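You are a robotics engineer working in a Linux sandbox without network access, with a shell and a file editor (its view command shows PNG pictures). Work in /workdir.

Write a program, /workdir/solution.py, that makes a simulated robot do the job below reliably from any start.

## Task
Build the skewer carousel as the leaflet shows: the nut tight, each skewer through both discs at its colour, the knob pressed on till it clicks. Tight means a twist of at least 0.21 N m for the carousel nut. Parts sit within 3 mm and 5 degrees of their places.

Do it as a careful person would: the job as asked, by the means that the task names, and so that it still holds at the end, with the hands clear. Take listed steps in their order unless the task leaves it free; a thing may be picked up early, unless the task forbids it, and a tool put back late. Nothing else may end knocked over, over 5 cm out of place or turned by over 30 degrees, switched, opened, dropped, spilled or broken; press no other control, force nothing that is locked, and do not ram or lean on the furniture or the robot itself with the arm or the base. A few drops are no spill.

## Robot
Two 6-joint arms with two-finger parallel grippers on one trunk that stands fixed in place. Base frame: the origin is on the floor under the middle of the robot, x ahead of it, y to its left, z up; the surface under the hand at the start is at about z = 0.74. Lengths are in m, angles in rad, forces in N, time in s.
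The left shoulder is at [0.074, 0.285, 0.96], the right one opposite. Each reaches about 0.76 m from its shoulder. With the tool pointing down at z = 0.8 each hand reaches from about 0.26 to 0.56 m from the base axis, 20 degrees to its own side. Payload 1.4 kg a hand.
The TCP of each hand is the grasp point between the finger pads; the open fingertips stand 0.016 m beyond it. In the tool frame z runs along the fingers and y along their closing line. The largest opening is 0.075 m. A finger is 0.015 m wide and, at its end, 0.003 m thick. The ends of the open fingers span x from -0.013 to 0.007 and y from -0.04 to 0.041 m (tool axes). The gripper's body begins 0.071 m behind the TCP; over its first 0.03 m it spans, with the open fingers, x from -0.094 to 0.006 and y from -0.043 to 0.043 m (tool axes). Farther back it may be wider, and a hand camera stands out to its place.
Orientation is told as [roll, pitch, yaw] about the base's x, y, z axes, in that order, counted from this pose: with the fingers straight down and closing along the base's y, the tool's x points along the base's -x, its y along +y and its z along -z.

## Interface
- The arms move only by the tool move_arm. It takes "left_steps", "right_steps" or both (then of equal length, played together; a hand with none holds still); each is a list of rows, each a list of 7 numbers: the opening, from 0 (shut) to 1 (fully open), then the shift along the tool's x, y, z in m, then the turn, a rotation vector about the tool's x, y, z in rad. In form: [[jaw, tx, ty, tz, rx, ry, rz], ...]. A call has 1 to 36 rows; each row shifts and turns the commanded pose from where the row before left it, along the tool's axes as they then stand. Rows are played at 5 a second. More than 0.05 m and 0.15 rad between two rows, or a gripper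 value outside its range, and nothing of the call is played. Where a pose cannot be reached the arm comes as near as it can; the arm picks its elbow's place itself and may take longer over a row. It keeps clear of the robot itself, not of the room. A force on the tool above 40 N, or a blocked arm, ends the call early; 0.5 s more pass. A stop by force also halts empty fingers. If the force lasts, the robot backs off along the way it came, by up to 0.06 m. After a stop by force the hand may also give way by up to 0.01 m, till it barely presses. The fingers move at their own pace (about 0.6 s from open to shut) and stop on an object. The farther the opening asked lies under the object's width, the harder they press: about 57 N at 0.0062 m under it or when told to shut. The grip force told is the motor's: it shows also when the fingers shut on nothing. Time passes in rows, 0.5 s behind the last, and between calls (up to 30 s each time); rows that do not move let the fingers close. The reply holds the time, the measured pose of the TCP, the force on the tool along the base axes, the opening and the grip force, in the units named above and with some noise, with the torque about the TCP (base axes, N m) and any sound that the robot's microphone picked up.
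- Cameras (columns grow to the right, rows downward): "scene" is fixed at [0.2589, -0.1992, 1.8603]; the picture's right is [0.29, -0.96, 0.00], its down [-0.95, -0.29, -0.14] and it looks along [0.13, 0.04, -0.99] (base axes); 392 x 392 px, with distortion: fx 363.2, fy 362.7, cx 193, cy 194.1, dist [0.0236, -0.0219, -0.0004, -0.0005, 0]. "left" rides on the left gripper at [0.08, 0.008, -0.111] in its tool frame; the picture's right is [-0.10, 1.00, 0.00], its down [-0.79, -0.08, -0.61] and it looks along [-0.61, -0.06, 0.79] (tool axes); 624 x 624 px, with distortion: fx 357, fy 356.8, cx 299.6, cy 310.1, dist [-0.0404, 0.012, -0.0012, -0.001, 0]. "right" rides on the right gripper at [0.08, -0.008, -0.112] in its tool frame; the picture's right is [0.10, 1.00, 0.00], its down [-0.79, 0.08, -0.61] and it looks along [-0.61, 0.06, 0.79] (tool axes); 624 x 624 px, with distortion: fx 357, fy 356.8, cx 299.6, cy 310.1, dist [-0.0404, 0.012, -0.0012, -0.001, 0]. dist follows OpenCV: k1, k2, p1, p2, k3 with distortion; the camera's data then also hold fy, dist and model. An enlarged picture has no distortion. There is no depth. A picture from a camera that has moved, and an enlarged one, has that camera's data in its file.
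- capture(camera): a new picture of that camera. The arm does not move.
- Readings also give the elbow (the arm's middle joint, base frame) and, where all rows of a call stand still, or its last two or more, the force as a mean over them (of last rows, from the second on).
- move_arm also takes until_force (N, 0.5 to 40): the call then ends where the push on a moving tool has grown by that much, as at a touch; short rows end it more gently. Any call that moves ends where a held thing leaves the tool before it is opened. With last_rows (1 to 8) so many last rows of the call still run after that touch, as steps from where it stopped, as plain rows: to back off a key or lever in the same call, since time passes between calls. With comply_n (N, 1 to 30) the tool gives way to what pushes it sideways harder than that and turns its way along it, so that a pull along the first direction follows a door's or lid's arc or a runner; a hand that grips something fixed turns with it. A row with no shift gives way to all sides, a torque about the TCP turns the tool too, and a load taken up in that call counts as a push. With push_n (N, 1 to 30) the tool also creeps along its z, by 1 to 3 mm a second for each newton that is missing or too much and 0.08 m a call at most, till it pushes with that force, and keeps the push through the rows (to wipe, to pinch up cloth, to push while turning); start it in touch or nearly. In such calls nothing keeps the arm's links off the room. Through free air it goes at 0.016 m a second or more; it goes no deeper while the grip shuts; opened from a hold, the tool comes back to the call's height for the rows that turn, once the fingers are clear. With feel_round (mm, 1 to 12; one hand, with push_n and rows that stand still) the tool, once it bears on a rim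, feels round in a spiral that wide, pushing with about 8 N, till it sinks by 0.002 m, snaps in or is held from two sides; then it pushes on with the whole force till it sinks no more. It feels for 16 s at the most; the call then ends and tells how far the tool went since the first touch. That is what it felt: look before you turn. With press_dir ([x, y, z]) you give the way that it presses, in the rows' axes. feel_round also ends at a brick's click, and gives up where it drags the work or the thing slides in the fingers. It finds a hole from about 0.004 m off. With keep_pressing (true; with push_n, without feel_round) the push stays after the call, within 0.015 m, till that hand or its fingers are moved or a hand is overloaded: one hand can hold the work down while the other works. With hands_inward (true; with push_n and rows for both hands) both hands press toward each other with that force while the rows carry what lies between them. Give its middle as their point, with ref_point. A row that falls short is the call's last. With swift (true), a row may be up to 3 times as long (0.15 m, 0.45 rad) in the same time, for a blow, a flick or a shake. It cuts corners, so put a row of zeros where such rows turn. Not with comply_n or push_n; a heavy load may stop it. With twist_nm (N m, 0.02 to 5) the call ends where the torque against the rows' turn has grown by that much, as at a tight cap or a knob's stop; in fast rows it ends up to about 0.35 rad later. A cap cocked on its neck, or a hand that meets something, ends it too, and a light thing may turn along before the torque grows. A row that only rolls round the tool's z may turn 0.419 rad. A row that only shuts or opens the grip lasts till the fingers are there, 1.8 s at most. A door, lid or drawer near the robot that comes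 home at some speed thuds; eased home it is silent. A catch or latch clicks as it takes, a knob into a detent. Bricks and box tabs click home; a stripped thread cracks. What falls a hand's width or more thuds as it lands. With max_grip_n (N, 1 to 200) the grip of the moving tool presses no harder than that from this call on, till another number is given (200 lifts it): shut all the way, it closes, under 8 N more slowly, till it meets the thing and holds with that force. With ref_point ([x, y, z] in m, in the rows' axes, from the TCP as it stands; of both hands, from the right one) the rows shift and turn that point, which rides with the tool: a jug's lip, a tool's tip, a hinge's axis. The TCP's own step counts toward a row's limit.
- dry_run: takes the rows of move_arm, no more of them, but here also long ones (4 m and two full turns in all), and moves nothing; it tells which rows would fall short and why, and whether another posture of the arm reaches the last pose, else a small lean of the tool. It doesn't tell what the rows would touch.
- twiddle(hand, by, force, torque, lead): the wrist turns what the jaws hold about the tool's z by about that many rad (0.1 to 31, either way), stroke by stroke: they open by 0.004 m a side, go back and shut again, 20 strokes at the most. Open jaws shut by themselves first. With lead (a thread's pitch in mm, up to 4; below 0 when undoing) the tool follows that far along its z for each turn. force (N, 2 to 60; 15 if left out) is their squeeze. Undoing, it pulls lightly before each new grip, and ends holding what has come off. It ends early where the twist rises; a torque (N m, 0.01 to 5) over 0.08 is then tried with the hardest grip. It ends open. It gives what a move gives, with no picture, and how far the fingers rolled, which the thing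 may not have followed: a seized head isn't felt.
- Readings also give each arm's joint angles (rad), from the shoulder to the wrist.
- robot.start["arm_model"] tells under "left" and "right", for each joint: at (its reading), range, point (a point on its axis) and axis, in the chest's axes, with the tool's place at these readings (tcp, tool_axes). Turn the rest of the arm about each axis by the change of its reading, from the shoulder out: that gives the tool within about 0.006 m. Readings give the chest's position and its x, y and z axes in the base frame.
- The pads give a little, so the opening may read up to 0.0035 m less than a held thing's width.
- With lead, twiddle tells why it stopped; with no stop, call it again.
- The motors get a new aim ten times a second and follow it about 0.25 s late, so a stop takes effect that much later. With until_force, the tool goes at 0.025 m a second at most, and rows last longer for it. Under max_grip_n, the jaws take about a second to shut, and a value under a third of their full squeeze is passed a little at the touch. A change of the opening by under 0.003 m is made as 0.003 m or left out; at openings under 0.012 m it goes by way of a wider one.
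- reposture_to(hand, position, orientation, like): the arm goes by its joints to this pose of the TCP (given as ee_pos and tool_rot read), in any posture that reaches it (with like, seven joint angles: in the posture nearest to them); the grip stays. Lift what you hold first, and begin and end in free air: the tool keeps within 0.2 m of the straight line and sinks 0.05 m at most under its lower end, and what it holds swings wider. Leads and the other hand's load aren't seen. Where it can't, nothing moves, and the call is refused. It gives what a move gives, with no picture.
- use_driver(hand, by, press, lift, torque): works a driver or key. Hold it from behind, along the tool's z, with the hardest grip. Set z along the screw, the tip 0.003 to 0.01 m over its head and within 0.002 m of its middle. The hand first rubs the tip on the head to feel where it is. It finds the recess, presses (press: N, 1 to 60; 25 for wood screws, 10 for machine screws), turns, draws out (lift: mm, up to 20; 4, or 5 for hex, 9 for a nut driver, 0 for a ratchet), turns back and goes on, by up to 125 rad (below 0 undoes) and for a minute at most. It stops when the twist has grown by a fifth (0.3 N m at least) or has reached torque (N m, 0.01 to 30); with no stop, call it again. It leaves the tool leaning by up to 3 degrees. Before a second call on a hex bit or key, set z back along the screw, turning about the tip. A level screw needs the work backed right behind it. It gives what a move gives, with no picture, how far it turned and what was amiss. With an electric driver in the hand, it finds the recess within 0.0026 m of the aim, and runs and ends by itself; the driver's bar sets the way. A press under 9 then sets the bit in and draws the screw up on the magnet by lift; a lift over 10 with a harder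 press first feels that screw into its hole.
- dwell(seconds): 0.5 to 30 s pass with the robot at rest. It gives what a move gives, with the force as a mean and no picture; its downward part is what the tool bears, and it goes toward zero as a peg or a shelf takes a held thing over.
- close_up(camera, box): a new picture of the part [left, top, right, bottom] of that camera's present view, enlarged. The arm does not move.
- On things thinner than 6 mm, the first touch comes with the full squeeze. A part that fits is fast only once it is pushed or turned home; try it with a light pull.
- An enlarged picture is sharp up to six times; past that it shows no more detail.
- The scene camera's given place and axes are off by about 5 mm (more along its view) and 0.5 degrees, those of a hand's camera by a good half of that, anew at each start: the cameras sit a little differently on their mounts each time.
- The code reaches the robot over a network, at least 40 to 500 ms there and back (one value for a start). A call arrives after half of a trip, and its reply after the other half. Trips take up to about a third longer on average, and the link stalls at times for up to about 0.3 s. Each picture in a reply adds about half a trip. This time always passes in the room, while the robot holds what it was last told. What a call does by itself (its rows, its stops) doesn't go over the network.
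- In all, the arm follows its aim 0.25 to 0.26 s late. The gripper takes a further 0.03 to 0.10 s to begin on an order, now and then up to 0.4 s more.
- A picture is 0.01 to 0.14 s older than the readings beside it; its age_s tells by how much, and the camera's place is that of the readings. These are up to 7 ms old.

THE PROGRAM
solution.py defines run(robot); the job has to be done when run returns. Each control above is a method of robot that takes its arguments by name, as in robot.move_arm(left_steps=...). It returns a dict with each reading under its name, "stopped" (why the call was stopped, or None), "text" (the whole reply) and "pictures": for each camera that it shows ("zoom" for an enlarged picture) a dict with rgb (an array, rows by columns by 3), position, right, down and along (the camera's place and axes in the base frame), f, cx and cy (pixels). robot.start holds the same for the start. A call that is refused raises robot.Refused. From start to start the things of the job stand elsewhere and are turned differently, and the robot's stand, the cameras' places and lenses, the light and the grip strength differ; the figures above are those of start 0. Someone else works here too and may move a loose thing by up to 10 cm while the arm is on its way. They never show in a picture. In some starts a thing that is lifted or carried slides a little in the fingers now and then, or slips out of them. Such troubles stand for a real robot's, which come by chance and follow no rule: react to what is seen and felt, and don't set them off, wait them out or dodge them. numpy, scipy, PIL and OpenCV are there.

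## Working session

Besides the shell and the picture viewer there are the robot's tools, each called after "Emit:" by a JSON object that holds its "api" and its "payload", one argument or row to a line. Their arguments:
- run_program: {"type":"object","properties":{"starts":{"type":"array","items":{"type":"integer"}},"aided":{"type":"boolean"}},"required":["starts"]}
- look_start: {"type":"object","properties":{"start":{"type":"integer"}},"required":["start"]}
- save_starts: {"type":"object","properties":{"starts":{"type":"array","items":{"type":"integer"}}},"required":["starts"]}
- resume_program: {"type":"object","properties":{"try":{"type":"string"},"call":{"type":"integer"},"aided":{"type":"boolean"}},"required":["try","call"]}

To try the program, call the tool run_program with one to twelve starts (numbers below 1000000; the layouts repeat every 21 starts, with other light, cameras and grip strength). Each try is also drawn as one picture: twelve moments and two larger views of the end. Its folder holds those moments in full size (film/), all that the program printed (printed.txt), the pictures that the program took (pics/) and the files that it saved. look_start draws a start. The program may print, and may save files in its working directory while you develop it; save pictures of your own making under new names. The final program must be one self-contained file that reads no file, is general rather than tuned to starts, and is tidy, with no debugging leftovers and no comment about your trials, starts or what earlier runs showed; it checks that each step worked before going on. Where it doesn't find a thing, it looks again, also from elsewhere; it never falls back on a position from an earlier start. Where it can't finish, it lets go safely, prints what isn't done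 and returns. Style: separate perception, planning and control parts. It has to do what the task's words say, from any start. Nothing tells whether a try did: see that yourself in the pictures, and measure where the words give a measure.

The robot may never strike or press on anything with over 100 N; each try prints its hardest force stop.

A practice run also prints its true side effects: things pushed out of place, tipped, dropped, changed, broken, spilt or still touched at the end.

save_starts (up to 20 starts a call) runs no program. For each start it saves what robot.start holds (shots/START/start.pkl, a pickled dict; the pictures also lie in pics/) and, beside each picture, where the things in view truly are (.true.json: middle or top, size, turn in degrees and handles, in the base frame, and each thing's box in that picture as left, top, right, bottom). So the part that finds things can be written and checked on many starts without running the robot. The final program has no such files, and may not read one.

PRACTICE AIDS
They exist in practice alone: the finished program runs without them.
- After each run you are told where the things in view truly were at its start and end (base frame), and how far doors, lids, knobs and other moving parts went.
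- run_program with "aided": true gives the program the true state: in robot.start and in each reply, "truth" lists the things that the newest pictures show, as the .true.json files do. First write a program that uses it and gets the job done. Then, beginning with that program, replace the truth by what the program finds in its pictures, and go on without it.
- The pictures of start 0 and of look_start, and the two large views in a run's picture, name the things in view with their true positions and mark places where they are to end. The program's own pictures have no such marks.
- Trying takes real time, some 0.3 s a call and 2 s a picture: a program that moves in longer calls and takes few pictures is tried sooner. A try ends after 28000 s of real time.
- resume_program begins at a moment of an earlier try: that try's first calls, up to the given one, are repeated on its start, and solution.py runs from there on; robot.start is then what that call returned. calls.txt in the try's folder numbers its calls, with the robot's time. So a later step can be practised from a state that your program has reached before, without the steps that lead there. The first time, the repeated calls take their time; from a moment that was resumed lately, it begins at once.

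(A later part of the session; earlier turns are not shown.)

```bash
cd /workdir; cat src/d_parts.py src/e_map.py
```

```text
# ======================================================================================
# The things of the job (millimetres; origin under the middle, square holes along x and y)
# ======================================================================================

TABLE = 0.74
BOARD = TABLE + 8 * MM
HOLE_CIRCLE = 56 * MM
QUARTER = math.pi / 2


class Part:
    """rings: (inner radius, outer radius, bottom, top) of what it is made of. band: radius, bottom and top
    of the wall that the fingers take. seat: its height on the foot. detail: bottom and top of a slender
    stretch that is worth a picture of its own. turns: the poses in which it looks and fits the same.
    shown: as much of its shape as can be counted on to show where it stands. point: its sharp end alone.
    stem: a second band, for holding it while the other hand takes the first."""

    def __init__(self, name, material, shape, rings, band, seat=0.0, detail=(), reversible=False):
        self.name, self.material, self.shape, self.seat = name, material, shape, seat * MM
        self.shown, self.point, self.stem = shape, None, None
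        self.rings, self.band = np.array(rings) * MM, np.array(band) * MM
        self.square, self.flat = bool(shape.lines or shape.bar), shape.radius > 0.05
        self.middle = np.array([0, 0, shape.height / 2])
        self.points = np.vstack([ring(r, z, 4 + int(400 * r)) for inner, outer, low, high in self.rings
                                 for r in np.arange(outer, inner + 0.1 * outer, -0.025)
                                 for z in np.linspace(low, high, 2 + int((high - low) / 0.015))])
        _, radius, bottom, top = max(self.rings, key=lambda row: row[1])
        self.core = UP * (bottom + top) / 2
        self.flesh = np.vstack([ring(0.6 * radius, bottom + share * (top - bottom), 8) for share in (0.25, 0.75)])
        self.detail = np.array([p for z in detail for p in ring(12 * MM, z * MM, 4)])
        flips = [np.eye(4)] + [pose(rot_x(math.pi), 2 * self.middle)] * reversible
        self.turns = np.array([pose(rot_z(a * DEG)) @ flip for flip in flips
                               for a in range(0, 360, 90 if self.square else 15)])

    @property
    def widths(self):
        """The openings at which the fingers can hold it."""
        return [2 * band[0] for band in (self.band, self.stem) if band is not None]

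    def distance(self, points):
        """Distance of points, given in the part's frame, from its surface."""
        rho, z = np.hypot(points[..., 0], points[..., 1]), points[..., 2]
        return np.min([corner_distance(np.maximum(rho - outer, inner - rho if inner else -1),
                                       np.maximum(z - top, bottom - z))
                       for inner, outer, bottom, top in self.rings], 0)


def box(xs, ys, zs):
    return Block(list(itertools.product(xs, ys, zs)))


def slab(length, width, height):
    return box((-length / 2, length / 2), (-width / 2, width / 2), (0, height))


def corner_distance(a, b):
    return np.hypot(np.maximum(a, 0), np.maximum(b, 0)) + np.minimum(np.maximum(a, b), 0)


def square(z, half=7.0):
    corners = [(half, half, z), (-half, half, z), (-half, -half, z), (half, -half, z)]
    return [(corners[i], corners[i - 1]) for i in range(4)]


def eight_holes(z, radius):
    return [(x, y, z, radius) for x, y, _ in ring(HOLE_CIRCLE / MM, 0, 8)]


def sleeve(name, material, radius, height, seat):
    shape = Shape([(0, 0, ''), (radius, 0, 'es'), (radius, height, 'e'), (0, height, '')],
                  square(height) + square(0))
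    return Part(name, material, shape, [(0, radius, 0, height)], (radius, 0, height), seat, reversible=True)


def disc(name, material, spots, seat):
    shape = Shape([(0, 0, ''), (70, 0, 'e'), (70, 4, 'e'), (16, 4, 'es'), (16, 20, 'e'), (0, 20, '')],
                  square(20), spots)
    return Part(name, material, shape, [(0, 70, 0, 4), (0, 16, 0, 20)], (16, 4, 20), seat)


def skewer(colour):
    head = [(2, 99.6, ''), (6.6, 99.6, 'e'), (7.5, 100.5, 'cs'), (7.5, 120.2, 'c'), (5.7, 122, 'e'), (0, 122, '')]
    part = Part(colour + ' skewer', colour, Shape([(0, 0, ''), (0.9, 0, 'es'), (2, 5.7, 's')] + head),
                [(0, 2, 0, 100), (0, 7.5, 100, 122)], (7.5, 100, 122), 32.4, detail=(-8, 16))
    part.stem = np.array([2, 48, 72]) * MM
    part.shown = Shape([(0, 0, ''), (2, 0, ''), (2, 75, 's')] + head)
    part.point = Shape([(0, 0, ''), (0.9, 0, 'es'), (2, 5.7, 's'), (2, 8, ''), (0, 8, '')], rough=0.17)
    return part


FOOT = Part('foot', 'black',
            Shape([(0, 0, ''), (94, 0, 'e'), (94, 8, 'e'), (90, 12, 'c'), (6.4, 12, ''), (6.4, 153.2, ''),
                   (3.8, 160, 's'), (3.8, 188.3, ''), (2.9, 189.8, 'e'), (0, 189.8, '')],
                  bar=[(6.75, 12), (6.75, 153.2), (4.1, 159.9)]),
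            [(0, 94, 0, 12), (0, 8.5, 0, 158), (0, 4, 0, 190)], (6.75, 8, 153), detail=(135, 192))
PAN = Part('drip pan', 'steel',
           Shape([(0, 0, ''), (71, 0, 'es'), (79.5, 14, ''), (83, 14, 'e'), (83, 16, 'e'), (77.8, 16, 'e'),
                  (69, 3, 'e'), (16, 3, 'es'), (16, 20, 'e'), (0, 20, '')], square(20)),
           [(0, 72, 0, 3), (70, 83, 0, 16), (0, 16, 0, 20)], (16, 3, 20), 12)
SHORT_SPACER = sleeve('short spacer', 'black', 15, 16, 32)
SILVER_DISC = disc('silver disc', 'steel', eight_holes(4, 4.25), 48)
LONG_SPACER = sleeve('long spacer', 'steel', 14, 60, 68)
BLACK_DISC = disc('black disc', 'black', eight_holes(4.4, 3.0) + eight_holes(4.4, 11.6), 128)
COLLAR = sleeve('brass collar', 'brass', 18, 14, 148)
NUT = Part('nut', 'brass',
           Shape([(0, 0, ''), (9, 0, 'es'), (9, 3, ''), (14.1, 4.4, 'c'), (14.9, 5.2, 'cs'), (14.9, 13.8, 'c'),
                  (14.1, 15, 'e'), (0, 15, '')], spots=[(0, 0, 15, 4.33), (0, 0, 0, 4.33)], rough=0.45),
           [(0, 9, 0, 4), (0, 15, 4, 15)], (15, 2, 15), 162)
KNOB = Part('knob', 'black',
            Shape([(0, 0, ''), (9.6, 0, 'es'), (9.6, 7.2, 'es'), (15.35, 10, 'cs'), (16, 11, 'cs'), (16, 21, 'cs'),
                   (14.5, 23.3, 'cs'), (11.7, 24, 'c'), (0, 24, '')], spots=[(0, 0, 0, 4.3)]),
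            [(0, 9.6, 0, 10), (0, 16, 10, 24)], (16, 9, 23), 181)
SKEWERS = RED_SKEWER, GREEN_SKEWER = skewer('red'), skewer('green')
STACK = [PAN, SHORT_SPACER, SILVER_DISC, LONG_SPACER, BLACK_DISC, COLLAR]
LOOK_ALIKES = [(SHORT_SPACER, KNOB), (COLLAR, NUT)]
KIT = [PAN, SILVER_DISC, BLACK_DISC, *4 * SKEWERS, LONG_SPACER, SHORT_SPACER, KNOB, COLLAR, NUT]
STUD_TOP, BAR_TOP, THREAD_TOP, PITCH = FOOT.shape.height, 154 * MM, 169 * MM, 1.25 * MM
UPPER_HOLES, LOWER_HOLES = BLACK_DISC.seat + 4.4 * MM, SILVER_DISC.seat + 4 * MM
RACK_WIDTH, RACK_HEIGHT, RACK_END = 44 * MM, 42 * MM, 32 * MM


# ======================================================================================
# The hand's own shape (millimetres, tool frame)
# ======================================================================================

FULL_OPENING = 0.075
PAD, FINGERTIPS = np.array([(2, 0, 11), (3, 0, 16)]) * MM
FINGER_SECTIONS = np.array([(16, -7, 2.3), (-11.5, -25.2, 7.1), (-40, -44, 19), (-62, -58, 24)])
FINGER_EDGE = 6.5
GRIPPER_BODY = box((-0.096, 0.008), (-0.045, 0.045), (-0.058, -0.101))
WRIST_AND_CAMERA = [box((-0.08, -0.008), (-0.036, 0.036), (-0.1, -0.2)),
                    box((-0.01, 0.106), (-0.026, 0.026), (-0.103, -0.14))]


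def finger_shape(opening):
    """The edges of the fingers that the hand's camera sees."""
    g, x, lines = opening / 2 / MM, FINGER_EDGE, []
    for s in (1, -1):
        outer = [(x, s * (g + t), z) for z, _, t in FINGER_SECTIONS[:3]]
        inner = [(x, s * g, 16)] + [(back, s * g, z) for z, back, _ in FINGER_SECTIONS[:3:2]]
        lines += [(inner[0], outer[0]), *zip(outer, outer[1:]), *zip(inner, inner[1:])]
    shape = Shape([(0, 0, ''), (0.01, 0, '')], lines)
    shape.radius = 0.02
    return shape


def hand_blocks(opening):
    """The fingers and the gripper's body as solids."""
    g = opening / 2 / MM
    fingers = [[(x, s * y, z + 0.5) for z, back, t in FINGER_SECTIONS for x in (FINGER_EDGE + 0.5, back - 1)
                for y in (g - 0.2, g + t + 0.5)] for s in (1, -1)]
    return [Block(np.array(corners) * MM) for corners in fingers] + [GRIPPER_BODY]


def arm_solids(linkage, q, opening):
    """Hand and forearm as (solid, pose)."""
    T, joints, _ = linkage.frames(q)
    corners = np.array(list(itertools.product((-0.035, 0.035), repeat=3)))
    links = [Block(np.vstack([a + corners, b + corners]) - T[:3, 3]) for a, b in zip(joints[2:4], joints[3:5])]
    return [(block, T) for block in hand_blocks(opening) + WRIST_AND_CAMERA] + [(link, pose(p=T[:3, 3])) for link in links]


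def hand_balls(opening):
    """Centres and radii of balls that fill the hand; those of the fingertips come first."""
    g, balls = opening / 2 / MM, []
    for z in (14.9, 10, 5, 0, -6, -13, -21, -30, -40, -52, -62):
        back, t = (np.interp(-z, -FINGER_SECTIONS[:, 0], FINGER_SECTIONS[:, i]) for i in (1, 2))
        r = min(t / 2, 7)
        for x in np.linspace(FINGER_EDGE - r, back + r, 2 + int((FINGER_EDGE - back) / (4 + 1.2 * r))):
            balls += [(x, s * y, z, r) for s in (1, -1) for y in {g + r, g + t - r}]
    balls += [(x, y, z, 8) for x in np.linspace(-87, -1, 7) for y in np.linspace(-36, 36, 6) for z in (-78, -96)]
    balls += [(-44, 0, z, 33) for z in (-115, -140)] + [(x, 0, -123, 12) for x in range(0, 80, 14)]
    balls += [(88, y, -121, 18) for y in (-8, 8)]
    balls = np.array(balls) * MM
    return balls[:, :3], balls[:, 3]


# ======================================================================================
# Perception: the map of things, and the errors of the arms, estimated together
# ======================================================================================

def read_pose(reply, side):
    return pose(Rotation.from_euler('xyz', reply[side + '_tool_rot']).as_matrix() @ FINGERS_DOWN,
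                reply[side + '_ee_pos'])


class Calibration:
    """What the readings of one arm miss: offset, sag and play of each joint, and the camera's seat.
    gain: what the pictures of a dim camera are multiplied by."""

    SIGMAS = np.repeat([1.5 * DEG, 0.04, 0.12 * DEG, 3 * MM, 0.5 * DEG], [6, 6, 6, 3, 3])
    HAND_MIDDLE = (-0.04, 0, -0.1)
    BRIGHT = 140

    def __init__(self, start, side):
        self.linkage = Linkage(start, side)
        self.gain = max(1.0, self.BRIGHT / (np.percentile(start['pictures'][side]['rgb'][..., 1], 90) + 1))
        self.view = Picture(start['pictures'][side], self.gain)
        self.mount = inverse(read_pose(start, side)) @ self.view.camera
        self.errors = np.zeros(24)

    @property
    def lens(self):
        """The camera's pose in the tool frame."""
        return self.mount @ twist(self.errors[18:])

    def terms(self, q, sense):
        T, points, axes = self.linkage.frames(q)
        lever = (axes * np.cross(apply(T, self.HAND_MIDDLE) - points, -UP)).sum(1)
        return np.hstack([np.eye(6), np.diag(lever), np.diag(sense)])

    def correction(self, q, sense):
        """What to add to the joints' readings; sense tells which way each joint last moved."""
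        return self.terms(q, sense) @ self.errors[:18]

    def camera(self, q, sense):
        """The camera's pose, and how each error moves it (in its own axes)."""
        terms = self.terms(q, sense)
        T, points, axes = self.linkage.frames(q + terms @ self.errors[:18])
        C = T @ self.lens
        rates = np.c_[np.cross(axes, C[:3, 3] - points) @ C[:3, :3], axes @ C[:3, :3]].T
        return C, np.c_[rates @ terms, np.eye(6)]


class Thing:
    """A part at a pose. level: the height it is known to stand upright on. riders: parts set on it."""

    def __init__(self, part, T=np.eye(4), level=None):
        self.part, self.shape, self.T, self.level = part, part.shown, T, level
        self.sightings, self.riders = [], []
        self.memory = T, spread(0.1, 1.0)

    def bodies(self):
        return [(self.part, self.T)] + [(part, self.T @ T) for part, T in self.riders]

    def set_riders(self, riders):
        """Once the square bar is covered, the black disc's holes show how the whole is turned."""
        self.riders, self.shape = riders, copy.copy(self.part.shown)
        self.shape.covers = [(part.shape, T) for part, T in riders if part in SKEWERS]
        for part, T in riders:
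            if part not in SKEWERS:
                self.shape = self.shape.topped(part.shape, T[2, 3], part is BLACK_DISC is not riders[-1][0])

    def priors(self):
        if self.level is None:
            return [self.memory]
        standing = upright([*self.T[:2, 3], self.level], yaw_of(self.T))
        return [self.memory, (standing, spread([1e3, 1e3, 0.3 * MM], 0.15 * DEG, 1e3))]


class Sighting:
    """A thing's fitted pose in a picture of a hand's camera."""

    def __init__(self, picture, fit, shape):
        self.side, self.q, self.sense, self.T = picture.side, picture.q, picture.sense, fit.T
        ray = np.r_[inverse(fit.T)[:3, 3], 0, 0, 0]
        size = max(shape.radius, shape.height / 2)
        self.covariance = fit.covariance + np.outer(ray, ray) * (0.08 * MM / size) ** 2
        self.covariance[5, 5] += (1.5 * DEG) ** 2 * (bool(shape.bar) and not any(x for x, _, _, _ in shape.circles))


class Map:
    """Least squares over the errors of both arms (24 each) and the pose of each thing.

    fixtures: the boards and the rack, as (solid, pose). floor: the height under which something may be
    that has not been found yet. traces: where each part that has left the map was last.
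    """

    COLUMNS = {'left': slice(0, 24), 'right': slice(24, 48)}
    JOINT_NOISE = 0.08 * DEG

    def __init__(self, start):
        self.calibrations = {side: Calibration(start, side) for side in self.COLUMNS}
        self.things, self.fixtures, self.floor, self.traces = [], [], TABLE, {}
        self.known = np.diag(np.tile(Calibration.SIGMAS, 2) ** -2.0)
        self.known_pull = np.zeros(48)

    @property
    def errors(self):
        return np.concatenate([c.errors for c in self.calibrations.values()])

    def bodies(self, skip=None, fixtures=True):
        return self.fixtures * fixtures + [body for thing in self.things if thing is not skip for body in thing.bodies()]

    def distance(self, points, fixtures=True, skip=None):
        """Distance of points from the nearest thing or fixture."""
        distances = [body.distance(apply(inverse(T), points)) for body, T in self.bodies(skip, fixtures)]
        return np.min(distances + [np.ones(np.shape(points)[:-1])], 0)

    def compare(self, thing, sighting):
        """Miss of the sighting, its rates of change, and the share of it that the arm's model can't tell."""
        camera, rates = self.calibrations[sighting.side].camera(sighting.q, sighting.sense)
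        expected = inverse(camera) @ thing.T
        rates = carry(expected) @ rates
        J = np.c_[np.zeros((6, 48)), np.eye(6)]
        J[:, self.COLUMNS[sighting.side]] = -rates
        noise = rates[:, :6] @ rates[:, :6].T * self.JOINT_NOISE ** 2
        return difference(sighting.T, expected), J, noise + np.linalg.inv(spread(0.3 * MM, 0.1 * DEG))

    def equations(self, thing):
        """The thing's normal equations for the arms' errors alone, and how its pose follows from them."""
        H, g = np.zeros((54, 54)), np.zeros(54)
        for anchor, information in thing.priors():
            H[48:, 48:] += information
            g[48:] += information @ difference(anchor, thing.T)
        for sighting in thing.sightings:
            miss, J, noise = self.compare(thing, sighting)
            W = np.linalg.inv(noise + sighting.covariance)
            W /= 1 + miss @ W @ miss / 30
            H += J.T @ W @ J
            g += J.T @ W @ miss
        follow = np.linalg.solve(H[48:, 48:], np.c_[H[48:, :48], g[48:]])
        reduced = np.c_[H[:48, :48], g[:48]] - H[:48, 48:] @ follow
        return reduced[:, :48], reduced[:, 48], follow

    def solve(self, rounds=3):
        things = [t for t in self.things if t.sightings]
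        for _ in range(rounds):
            blocks = [self.equations(t) for t in things]
            H = self.known + sum(b[0] for b in blocks)
            step = -np.linalg.solve(H, self.known @ self.errors - self.known_pull + sum(b[1] for b in blocks))
            for side, columns in self.COLUMNS.items():
                self.calibrations[side].errors += step[columns]
            for thing, (_, _, follow) in zip(things, blocks):
                thing.T = thing.T @ twist(-follow @ np.r_[step, 1])

    def learn_seat(self, side, fit):
        """Takes in where the camera saw its own fingers."""
        lens = self.calibrations[side].lens
        J = np.zeros((6, 48))
        J[:, self.COLUMNS[side]][:, 18:] = -carry(inverse(lens))
        W = np.linalg.inv(fit.covariance + np.linalg.inv(spread(0.4 * MM, 1.0 * DEG)))
        self.known += J.T @ W @ J
        self.known_pull += J.T @ W @ (J @ self.errors - difference(fit.T, inverse(lens)))

    def loosen(self, thing, T=None, shift_sigma=0.1, turn_sigma=1.0):
        """The thing may have moved: its sightings stay only as what they tell about the arms."""
        H, g, _ = self.equations(thing)
        self.known += H
        self.known_pull += H @ self.errors - g
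        thing.T = thing.T if T is None else T
        thing.sightings, thing.memory = [], (thing.T, spread(shift_sigma, turn_sigma))

    def remove(self, thing):
        self.loosen(thing)
        self.things.remove(thing)
        self.traces[thing.part] = thing.T[:3, 3]

    def as_seen(self, thing):
        """The thing's pose with the arm's momentary error put on it, for a move from where it was last seen."""
        sighting = thing.sightings[-1]
        miss, _, noise = self.compare(thing, sighting)
        return thing.T @ twist(-noise @ np.linalg.solve(noise + sighting.covariance, miss))
```

```bash
cd /workdir; cat src/f_search.py src/g_eyes.py
```

```text
# ======================================================================================
# Perception: where on the table a part may be
# ======================================================================================

WORK_AREA = np.array([(0.18, -0.56), (0.74, 0.64)])
GRAIN = 1.25 * MM


def ramp(value, low, high):
    return np.clip((value - low) / (high - low), 0, 1)


def materials(tones, sample):
    """For each material, how much these tones look like it; sample holds the tones of a whole view."""
    warmth = sample[:, 0] - sample[:, 2]
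    low, high = np.percentile(warmth, (10, 40))
    cast = tones - np.median((sample - sample[:, 1:2])[(warmth >= low) & (warmth <= high)], 0)
    red, yellow = cast[..., 0] - cast[..., 1], cast[..., 1] - cast[..., 2]
    rest, found = 1.0, {}
    for name, share in (('red', ramp(red - 0.3 * yellow, 0.3, 0.5)),
                        ('green', ramp(0.3 * yellow - red, 0.25, 0.4) * ramp(red, -0.05, -0.15)),
                        ('brass', ramp(yellow - 1.2 * red, 0.15, 0.3)),
                        ('wood', ramp(red + yellow, 0.25, 0.45)),
                        ('black', ramp(tones[..., 1] - np.percentile(sample[:, 1], 75), -0.35, -0.6)),
                        ('pale', 1.0)):
        found[name] = rest * share
        rest = rest - found[name]
    found['steel'] = found['pale'] + 0.5 * found['black'] + 0.7 * found['wood']
    return found


def resting(part, R, xy, level):
    """The pose of a part that is turned by R and touches the level, with its core over a point."""
    return pose(R, [*(xy - (R @ part.core)[:2]), level - (part.points @ R[2]).min()])


def attitudes(tilts, spacing):
    """Turns that tilt an upright thing by these angles, in directions about spacing apart (degrees)."""
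    counts = [max(1, round(360 * math.sin(tilt * DEG) / spacing)) for tilt in tilts]
    return [turn(axis) for tilt, count in zip(tilts, counts) for axis in ring(tilt * DEG, 0, count)]


class Overview(Picture):
    """What a picture shows of the work area, laid level: x runs up and y to the left."""

    CORNERS = WORK_AREA + [[-0.08], [0.12]]
    CELL = 0.08

    def __init__(self, picture, camera):
        eye = camera[:3, 3]
        (near, right), (far, left) = self.CORNERS
        size = round((left - right) / GRAIN), round((far - near) / GRAIN)
        super().__init__(dict(rgb=np.zeros(size[::-1] + (3,), np.uint8), f=(eye[2] - BOARD) / GRAIN,
                              cx=(left - eye[1]) / GRAIN, cy=(far - eye[0]) / GRAIN,
                              position=eye, right=(0, -1, 0), down=(-1, 0, 0), along=(0, 0, -1)))
        rays = self.ray(np.stack(np.meshgrid(*map(np.arange, size)), -1))
        source = np.float32(picture.project(rays @ self.camera[:3, :3].T @ camera[:3, :3])).clip(-9, 9999)
        self.rgb = cv2.remap(picture.rgb, source, None, cv2.INTER_LINEAR, borderMode=cv2.BORDER_REPLICATE)
        self.clear = cv2.remap(picture.clear, source, None, cv2.INTER_NEAREST) * (rays[..., 2] > 0.5)
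        tones = picture.tones(1.0)
        self.edges = EdgeMap(self, 1.0, 0.55 * self.CELL / GRAIN)
        self.layers = {name: self.edges.pad(cv2.remap(np.float32(share), source, None, cv2.INTER_LINEAR) * self.clear)
                       for name, share in materials(tones, tones[picture.clear > 0]).items()}
        self._tones.clear()

    def sees(self, points):
        """Which of these points (base frame) are in view."""
        u, v = np.int32(self.project(apply(inverse(self.camera), points)).clip(0, self.size - 1)).T
        return self.clear[v, u] > 0

    def share(self, material, X):
        """How much of these points is of the material, for every shift of them within reach."""
        pixels = self.project(X)
        return self.edges.means(itertools.repeat(self.layers[material]), pixels[self.inside(pixels, 1)])

    def hints(self, part, R, cell, level):
        """Poses, all turned by R, at which edges and colour suit the part; each with a score."""
        shape, found = part.shape.plain(), []
        margin = int(0.55 * (self.CELL - cell) / GRAIN)
        window = np.pad(np.ones((2 * (self.edges.reach - margin) + 1,) * 2), margin)
        for xy in itertools.product(*(np.arange(low + cell / 2, high, cell) for low, high in WORK_AREA.T)):
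            T = inverse(self.camera) @ resting(part, R, xy, level)
            flesh = apply(T, part.flesh)
            share = self.share(part.material, flesh) * window
            if share.max() < 0.5 or not self.inside(self.project(flesh)).all():
                continue
            scores = self.edges.scores(Outline(self, shape, T, pitch=3.5), part not in SKEWERS)
            if part.material != 'steel':
                scores += 0.4 * (share - self.share(part.material, flesh + 1.6 * (flesh - flesh.mean(0))))
            elif not part.flat:
                hole, rim = (apply(T, ring(radius, shape.height, 8)) for radius in (3 * MM, 12 * MM))
                scores += 0.4 * (self.share('black', hole) - self.share('black', rim) if R[2, 2] > 0.9 else 0.5)
            found += [(score, self.camera @ shift(*step * flesh[:, 2].mean() / self.f) @ T)
                      for score, step in self.edges.peaks(scores * ramp(share, 0.3, 0.7), 3) if score > 0.25]
        return found


def likely_places(part, overviews, level):
    """Poses at which the part may be, and their ranks: highest where all views of the place agree."""
    choices = [(np.eye(3), Overview.CELL)]
    if part.shape.height > 3 * part.shape.radius:
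        lying = attitudes([90], 15)[:12] if part is LONG_SPACER else attitudes([90], 60)
        choices = [(np.eye(3), 0.03)] + [(R, Overview.CELL) for R in lying]
    hints = [(score, k, T) for k, view in enumerate(overviews) for R, cell in choices
             for score, T in view.hints(part, R, cell, level)]
    if not hints:
        return np.zeros((0, 4, 4)), np.zeros(0)
    scores, views, poses = map(np.array, zip(*sorted(hints, key=lambda hint: -hint[0])[:1500]))
    cores = poses[:, :3, :3] @ part.core + poses[:, :3, 3]
    near = norm(cores[:, None] - cores, axis=2) < 10 * MM + 0.3 * part.shape.radius
    support = np.array([(near * scores * (views == k)).max(1) for k in range(len(overviews))])
    seen = (support > 0) | [view.sees(cores) for view in overviews]
    ranks, places = scores + 0.5 * support.sum(0) / (seen.sum(0) + 0.5), []
    for k in np.argsort(-ranks):
        if not near[k, places].any():
            places.append(k)
    return poses[places], ranks[places]


def find_boards(overviews):
    """The wooden boards, each as a slab and its pose."""
    rim = overviews[0].edges.reach
    wood, table = (sum(np.int32(view.layers[name][rim:, rim:]) for view in overviews) for name in ('wood', 'pale'))
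    mask = cv2.morphologyEx(np.uint8(wood > table + 10), cv2.MORPH_OPEN, np.ones((7, 7)))
    found = []
    for contour in cv2.findContours(mask, cv2.RETR_EXTERNAL, cv2.CHAIN_APPROX_SIMPLE)[0]:
        (u, v), (width, length), angle = cv2.minAreaRect(contour)
        if min(width, length) * GRAIN > 0.15:
            found.append((slab(length * GRAIN, width * GRAIN, BOARD - TABLE),
                          upright([*(Overview.CORNERS[1] - np.array([v, u]) * GRAIN), TABLE], -angle * DEG)))
    return found


def rack_under(skewers):
    """The rack, as a slab and its pose, from the skewers that stand in it."""
    tips = np.array([thing.T[:2, 3] for thing in skewers])
    along = np.linalg.svd(tips - tips.mean(0))[2][0]
    reach = (tips - tips.mean(0)) @ along
    middle = tips.mean(0) + along * (reach.max() + reach.min()) / 2
    return slab(np.ptp(reach) + 2 * RACK_END, RACK_WIDTH, RACK_HEIGHT), upright([*middle, BOARD], heading(along))


def rest_poses(part, hint):
    """The poses in which a part may rest where it is hinted at."""
    if part.flat or (part.shape.height > 3 * part.shape.radius and tilt_of(hint) < 0.1):
        return [hint]
    tilts = (0, 22, 45, 68, 90, 112, 135, 158, 180)[:5 if len(part.turns) == 8 else 9]
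    turns = attitudes([90], 10) if part.shape.height > 3 * part.shape.radius else attitudes(tilts, 25)
    turns += attitudes([60, 75, 105, 120, 135], 15) * (part in SKEWERS)
    return [resting(part, R, apply(hint, part.core)[:2], BOARD - 4 * MM) for R in turns]


# ======================================================================================
# Perception: looking at things with the hands' cameras
# ======================================================================================

class Eyes:
    """Takes pictures and keeps the map up to date from them."""

    CLEAR, SEEN, CONFIRMED = 0.55, 0.42, 0.35

    def __init__(self, robot, world):
        self.robot, self.world = robot, world

    def picture(self, hand, points=None, slack=0.0):
        """An enlarged picture of these points (base frame), or of the camera's whole view."""
        view = hand.calibration.view
        low, high = np.zeros(2), view.size
        if points is not None:
            X = apply(inverse(hand.camera), points)
            pixels = view.project(np.vstack([X + aside for aside in ring(slack, 0, 4)]))
            low, high = np.clip([pixels.min(0), pixels.max(0)], 0, view.size)
            width = np.clip((high - low).max() + 16, view.size[0] / 6, view.size.min())
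            low = np.clip((low + high - width) / 2, 0, view.size - width)
            high = low + width
        reply = self.robot.close_up(camera=hand.side, box=[int(v) for v in (*low, *high)])
        picture = Picture(reply['pictures']['zoom'], hand.calibration.gain)
        picture.truth = reply.get('truth', [])  # DEBUG
        picture.side, picture.sense, picture.opening = hand.side, hand.sense, hand.reading('finger_gap')
        picture.q = hand.linkage.joints(picture.camera @ inverse(hand.calibration.mount))
        picture.load = [] if hand.load is None else [(hand.load.shape, hand.hold)]
        picture.partner = hand.partner.solids()
        return picture

    def glance(self, hand):
        """A picture of the camera's whole view, with the hand and its load masked."""
        picture = self.picture(hand)
        covers = [block.corners for block in hand_blocks(picture.opening)]
        covers += [] if hand.load is None else [apply(hand.hold, hand.load.points)]
        for corners in covers:
            pixels = picture.project(apply(inverse(hand.calibration.lens), corners)).clip(-3000, 3000)
            cv2.fillConvexPoly(picture.clear, cv2.convexHull(np.int32(pixels)), 0)
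        picture.clear = cv2.erode(picture.clear, np.ones((17, 17)), borderType=cv2.BORDER_CONSTANT, borderValue=0)
        return picture

    def camera(self, picture):
        return self.world.calibrations[picture.side].camera(picture.q, picture.sense)[0]

    def screens(self, picture, shape, T, skip=None):
        """What may stand between the camera and a shape at pose T (camera frame)."""
        tool, back = inverse(self.world.calibrations[picture.side].lens), inverse(self.camera(picture))
        found = [(block, tool) for block in hand_blocks(picture.opening)]
        found += [(load, tool @ hold) for load, hold in picture.load if load is not shape]
        sight = apply(T, UP * shape.height / 2)
        for body, P in self.world.bodies(skip) + picture.partner:
            if isinstance(body, Block):
                found += [(body, back @ P)] * bool(apply(P, body.corners)[:, 2].max() > BOARD + 0.01)
                continue
            middle = apply(back @ P, body.middle)
            nearest = sight * np.clip(middle @ sight / (sight @ sight), 0, 1)
            if norm(middle - nearest) < sum(math.hypot(s.radius, s.height / 2) for s in (shape, body.shape)):
                found.append((body.shape, back @ P))
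        return found

    def fits(self, pictures, shape, poses, slack, information, skip=None, tries=3):
        """Fits of a shape near these poses (base frame), best first. With much slack, also nearer, farther and tilted."""
        guesses = inverse(self.camera(pictures[0])) @ np.array(poses)
        if slack > 30 * MM:
            guesses = np.array([pose(p=farther * T[:3, 3]) @ T @ pose(turn(tilt)) for T in guesses
                                for farther in (0, -0.05, 0.05, -0.1, 0.1) for tilt in (0 * UP, *ring(5 * DEG, 0, 4))])
            tries += 6
        return search_shape(pictures, shape, guesses, slack, information,
                            self.screens(pictures[0], shape, guesses[0], skip), tries)

    def share(self, picture, material, X):
        """How much of these points (camera frame) has the material's hue."""
        sample = self.world.calibrations[picture.side].view.tones(1.0).reshape(-1, 3)[::7]
        return materials(picture.tones_at(X), sample)[material].mean()

    def check_fingers(self, hand):
        """Finds where the camera sits from the hand's own fingers."""
        shape = finger_shape(hand.reading('finger_gap'))
        picture = self.picture(hand, apply(hand.pose, np.vstack(shape.lines)))
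        fit = search_shape([picture], shape, [inverse(hand.calibration.lens)], 8 * MM, spread(4 * MM, 0.4 * DEG))[0]
        if fit.score > self.SEEN:
            self.world.learn_seat(hand.side, fit)
            self.world.solve()

    def note(self, thing, picture, fit):
        thing.sightings.append(Sighting(picture, fit, thing.shape))
        self.world.solve()

    def pictures_of(self, hand, part, T, slack, detail):
        pictures = [self.picture(hand, apply(T, part.points), slack)]
        return pictures + ([self.picture(hand, apply(T, detail), slack / 2)] if len(detail) else [])

    def look(self, hand, thing, slack=6 * MM, detail=()):
        """Looks at a thing, and closer at the points of detail; tells whether it is where the map has it.
        The farther off it seems, the clearer it has to be."""
        part = thing.part
        pictures = self.pictures_of(hand, part, thing.T, slack, detail)
        fit = self.fits(pictures, thing.shape, [thing.T], slack, spread(10 * MM, 3 * DEG, 5 * DEG), thing, 2)[0]
        miss = norm(apply(self.camera(pictures[0]) @ fit.T, part.middle) - apply(thing.T, part.middle))
        debug(self, pictures, thing.shape, fit, 'look ' + part.name, difference(thing.T, self.camera(pictures[0]) @ fit.T))  # DEBUG
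        there = fit.score > np.interp(miss, [6 * MM, 15 * MM], [self.CONFIRMED, self.CLEAR])
        if part in SKEWERS:
            there &= part is max(SKEWERS, key=lambda kind: self.share(pictures[0], kind.material, apply(fit.T, part.flesh)))
        if there:
            self.note(thing, pictures[0], fit)
        return there

    def look_at_load(self, hand):
        """Finds how the held part sits in the fingers; tells whether it was seen."""
        part, lens = hand.load, hand.calibration.lens

        def swivels(T, degrees):
            return [inverse(lens) @ pose(rot_y(a * DEG), PAD) @ pose(p=-PAD) @ lens @ T for a in degrees]

        guess = inverse(lens) @ hand.hold
        pictures = self.pictures_of(hand, part, hand.pose @ hand.hold, 5 * MM, part.detail)
        screens = self.screens(pictures[0], part.shape, guess)
        at_pads = carry(inverse(hand.hold) @ pose(p=PAD))
        firm = at_pads.T @ np.diag(np.array([1.2 * MM, 0.6 * MM, 1.2 * MM, DEG, 2 * DEG, DEG]) ** -2) @ at_pads
        fit = fit_shape(pictures, part.shape, guess, firm, screens, (20, 12, 6, 3))
        slid = search_shape(pictures, part.shape, swivels(guess, (0, 4, -4, 9, -9, 16, -16, 25, -25)), 10 * MM,
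                            firm / 5, screens, 4)[0]
        fit = slid if slid.score > fit.score + 0.06 else fit
        if part.point is not None:
            starts = swivels(fit.T, np.arange(-7, 7.1, 0.5))
            scores = [fit_shape(pictures[1:], part.point, T, spread(0.6 * MM, 0.3 * DEG), screens, (8, 4)).score
                      for T in starts]
            if max(scores) > 0.3:
                fit = fit_shape(pictures, part.shape, starts[np.argmax(scores)], firm, screens, (6, 3))
            print('   tip %.2f at %.1f' % (max(scores), np.argmax(scores) / 2 - 7))  # DEBUG
        debug(self, pictures, part.shape, fit, ('slid ' if fit is slid else 'load ') + part.name, difference(hand.hold, lens @ fit.T))  # DEBUG
        if fit.score > self.CONFIRMED:
            hand.hold = lens @ fit.T
        return fit.score > self.CONFIRMED

    def look_at_rider(self, hand, foot, part, place, rise):
        """The pose on the foot of a part that should be at a place or up to rise above it; None if unseen."""
        T, shape = self.world.as_seen(foot) @ place, part.shown
        points = part.points[part.points[:, 2] > shape.height - 0.065]
        picture = self.picture(hand, np.vstack([apply(P, points) for P in (T, shift(z=rise) @ T)]), 3 * MM)
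        T = inverse(self.camera(picture)) @ T
        screens = [s for s in self.screens(picture, shape, T @ shift(z=rise / 2)) if s[0] is not part.shape]
        information = spread([0.7 * MM, 0.7 * MM, 3 * MM], DEG, 3 * DEG)
        fit = max((fit_shape([picture], shape, T @ shift(z=z), information, screens, (16, 10, 6, 3))
                   for z in np.arange(0, rise + MM, 2.5 * MM)), key=lambda f: f.merit)
        debug(self, [picture], shape, fit, 'rider ' + part.name, difference(T, fit.T))  # DEBUG
        return place @ inverse(T) @ fit.T if fit.score > self.CONFIRMED else None

    def recognise(self, picture, thing, poses, slack):
        """Fits of a thing's round edges near any of these poses, best first and no two alike."""
        tilt = 4 * DEG if len(poses) == 1 else 12 * DEG
        found = []
        for fit in self.fits([picture], thing.shape.plain(), poses, slack, spread(10 * MM, tilt), thing,
                             min(24, 1 + len(poses))):
            if all(gap(fit.T, other.T) > 4 * MM or fit.T[:3, 2] @ other.T[:3, 2] < 0.99 for other in found):
                found.append(fit)
        return found

    def turned(self, thing, views):
        """Fits of the thing's whole shape, given (picture, fit of its round edges) for some views."""
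        shape, marks = thing.shape, thing.shape.marks()
        views = [(picture, fit.T, self.screens(picture, shape, fit.T, thing)) for picture, fit in views]

        def match(yaw):
            return sum(fit_shape([picture], marks, T @ pose(rot_z(yaw)), spread(0.3 * MM, 0.3 * DEG, 1.5 * DEG),
                                 screens, (5,)).score for picture, T, screens in views)

        def redness(yaw):
            rings = ring(HOLE_CIRCLE + 7 * MM, 4.4 * MM + (BLACK_DISC.seat if thing.part is FOOT else 0), 4)
            return sum(self.share(picture, 'red', apply(T @ pose(rot_z(yaw)), rings)) for picture, T, _ in views)

        yaw = max(np.arange(-45, 45, 3) * DEG, key=match) if thing.part.square else 0.0
        if any(part is BLACK_DISC for part, _ in thing.bodies()):
            yaw = max((yaw, wrap(yaw + QUARTER / 2, QUARTER)), key=redness)
        return [fit_shape([picture], shape, T @ pose(rot_z(yaw)), spread(10 * MM, 3 * DEG), screens, (6, 4, 3))
                for picture, T, screens in views]

    def believable(self, thing, views):
        """Whether the fits show a thing of the right hue that rests on something and is not yet in the map."""
        part = thing.part
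        poses = [self.camera(picture) @ fit.T for picture, fit in views]
        lowest = np.mean([apply(T, part.points)[:, 2].min() for T in poses])
        hue = 1.0 if part.material in ('black', 'steel') else np.mean(
            [self.share(picture, part.material, apply(fit.T, part.flesh)) for picture, fit in views])
        print('   believe low %.0f hue %.2f apart %.1f %.1f' % ((lowest - TABLE) / MM, hue, gap(*poses) / MM, math.acos(min(1, poses[0][:3, 2] @ poses[1][:3, 2])) / DEG))  # DEBUG
        return (min(fit.score for _, fit in views) > self.SEEN and hue > 0.25 and -0.015 < lowest - TABLE < 0.035
                and self.world.distance(apply(poses[0], part.core), fixtures=False) > 2 * MM)
```

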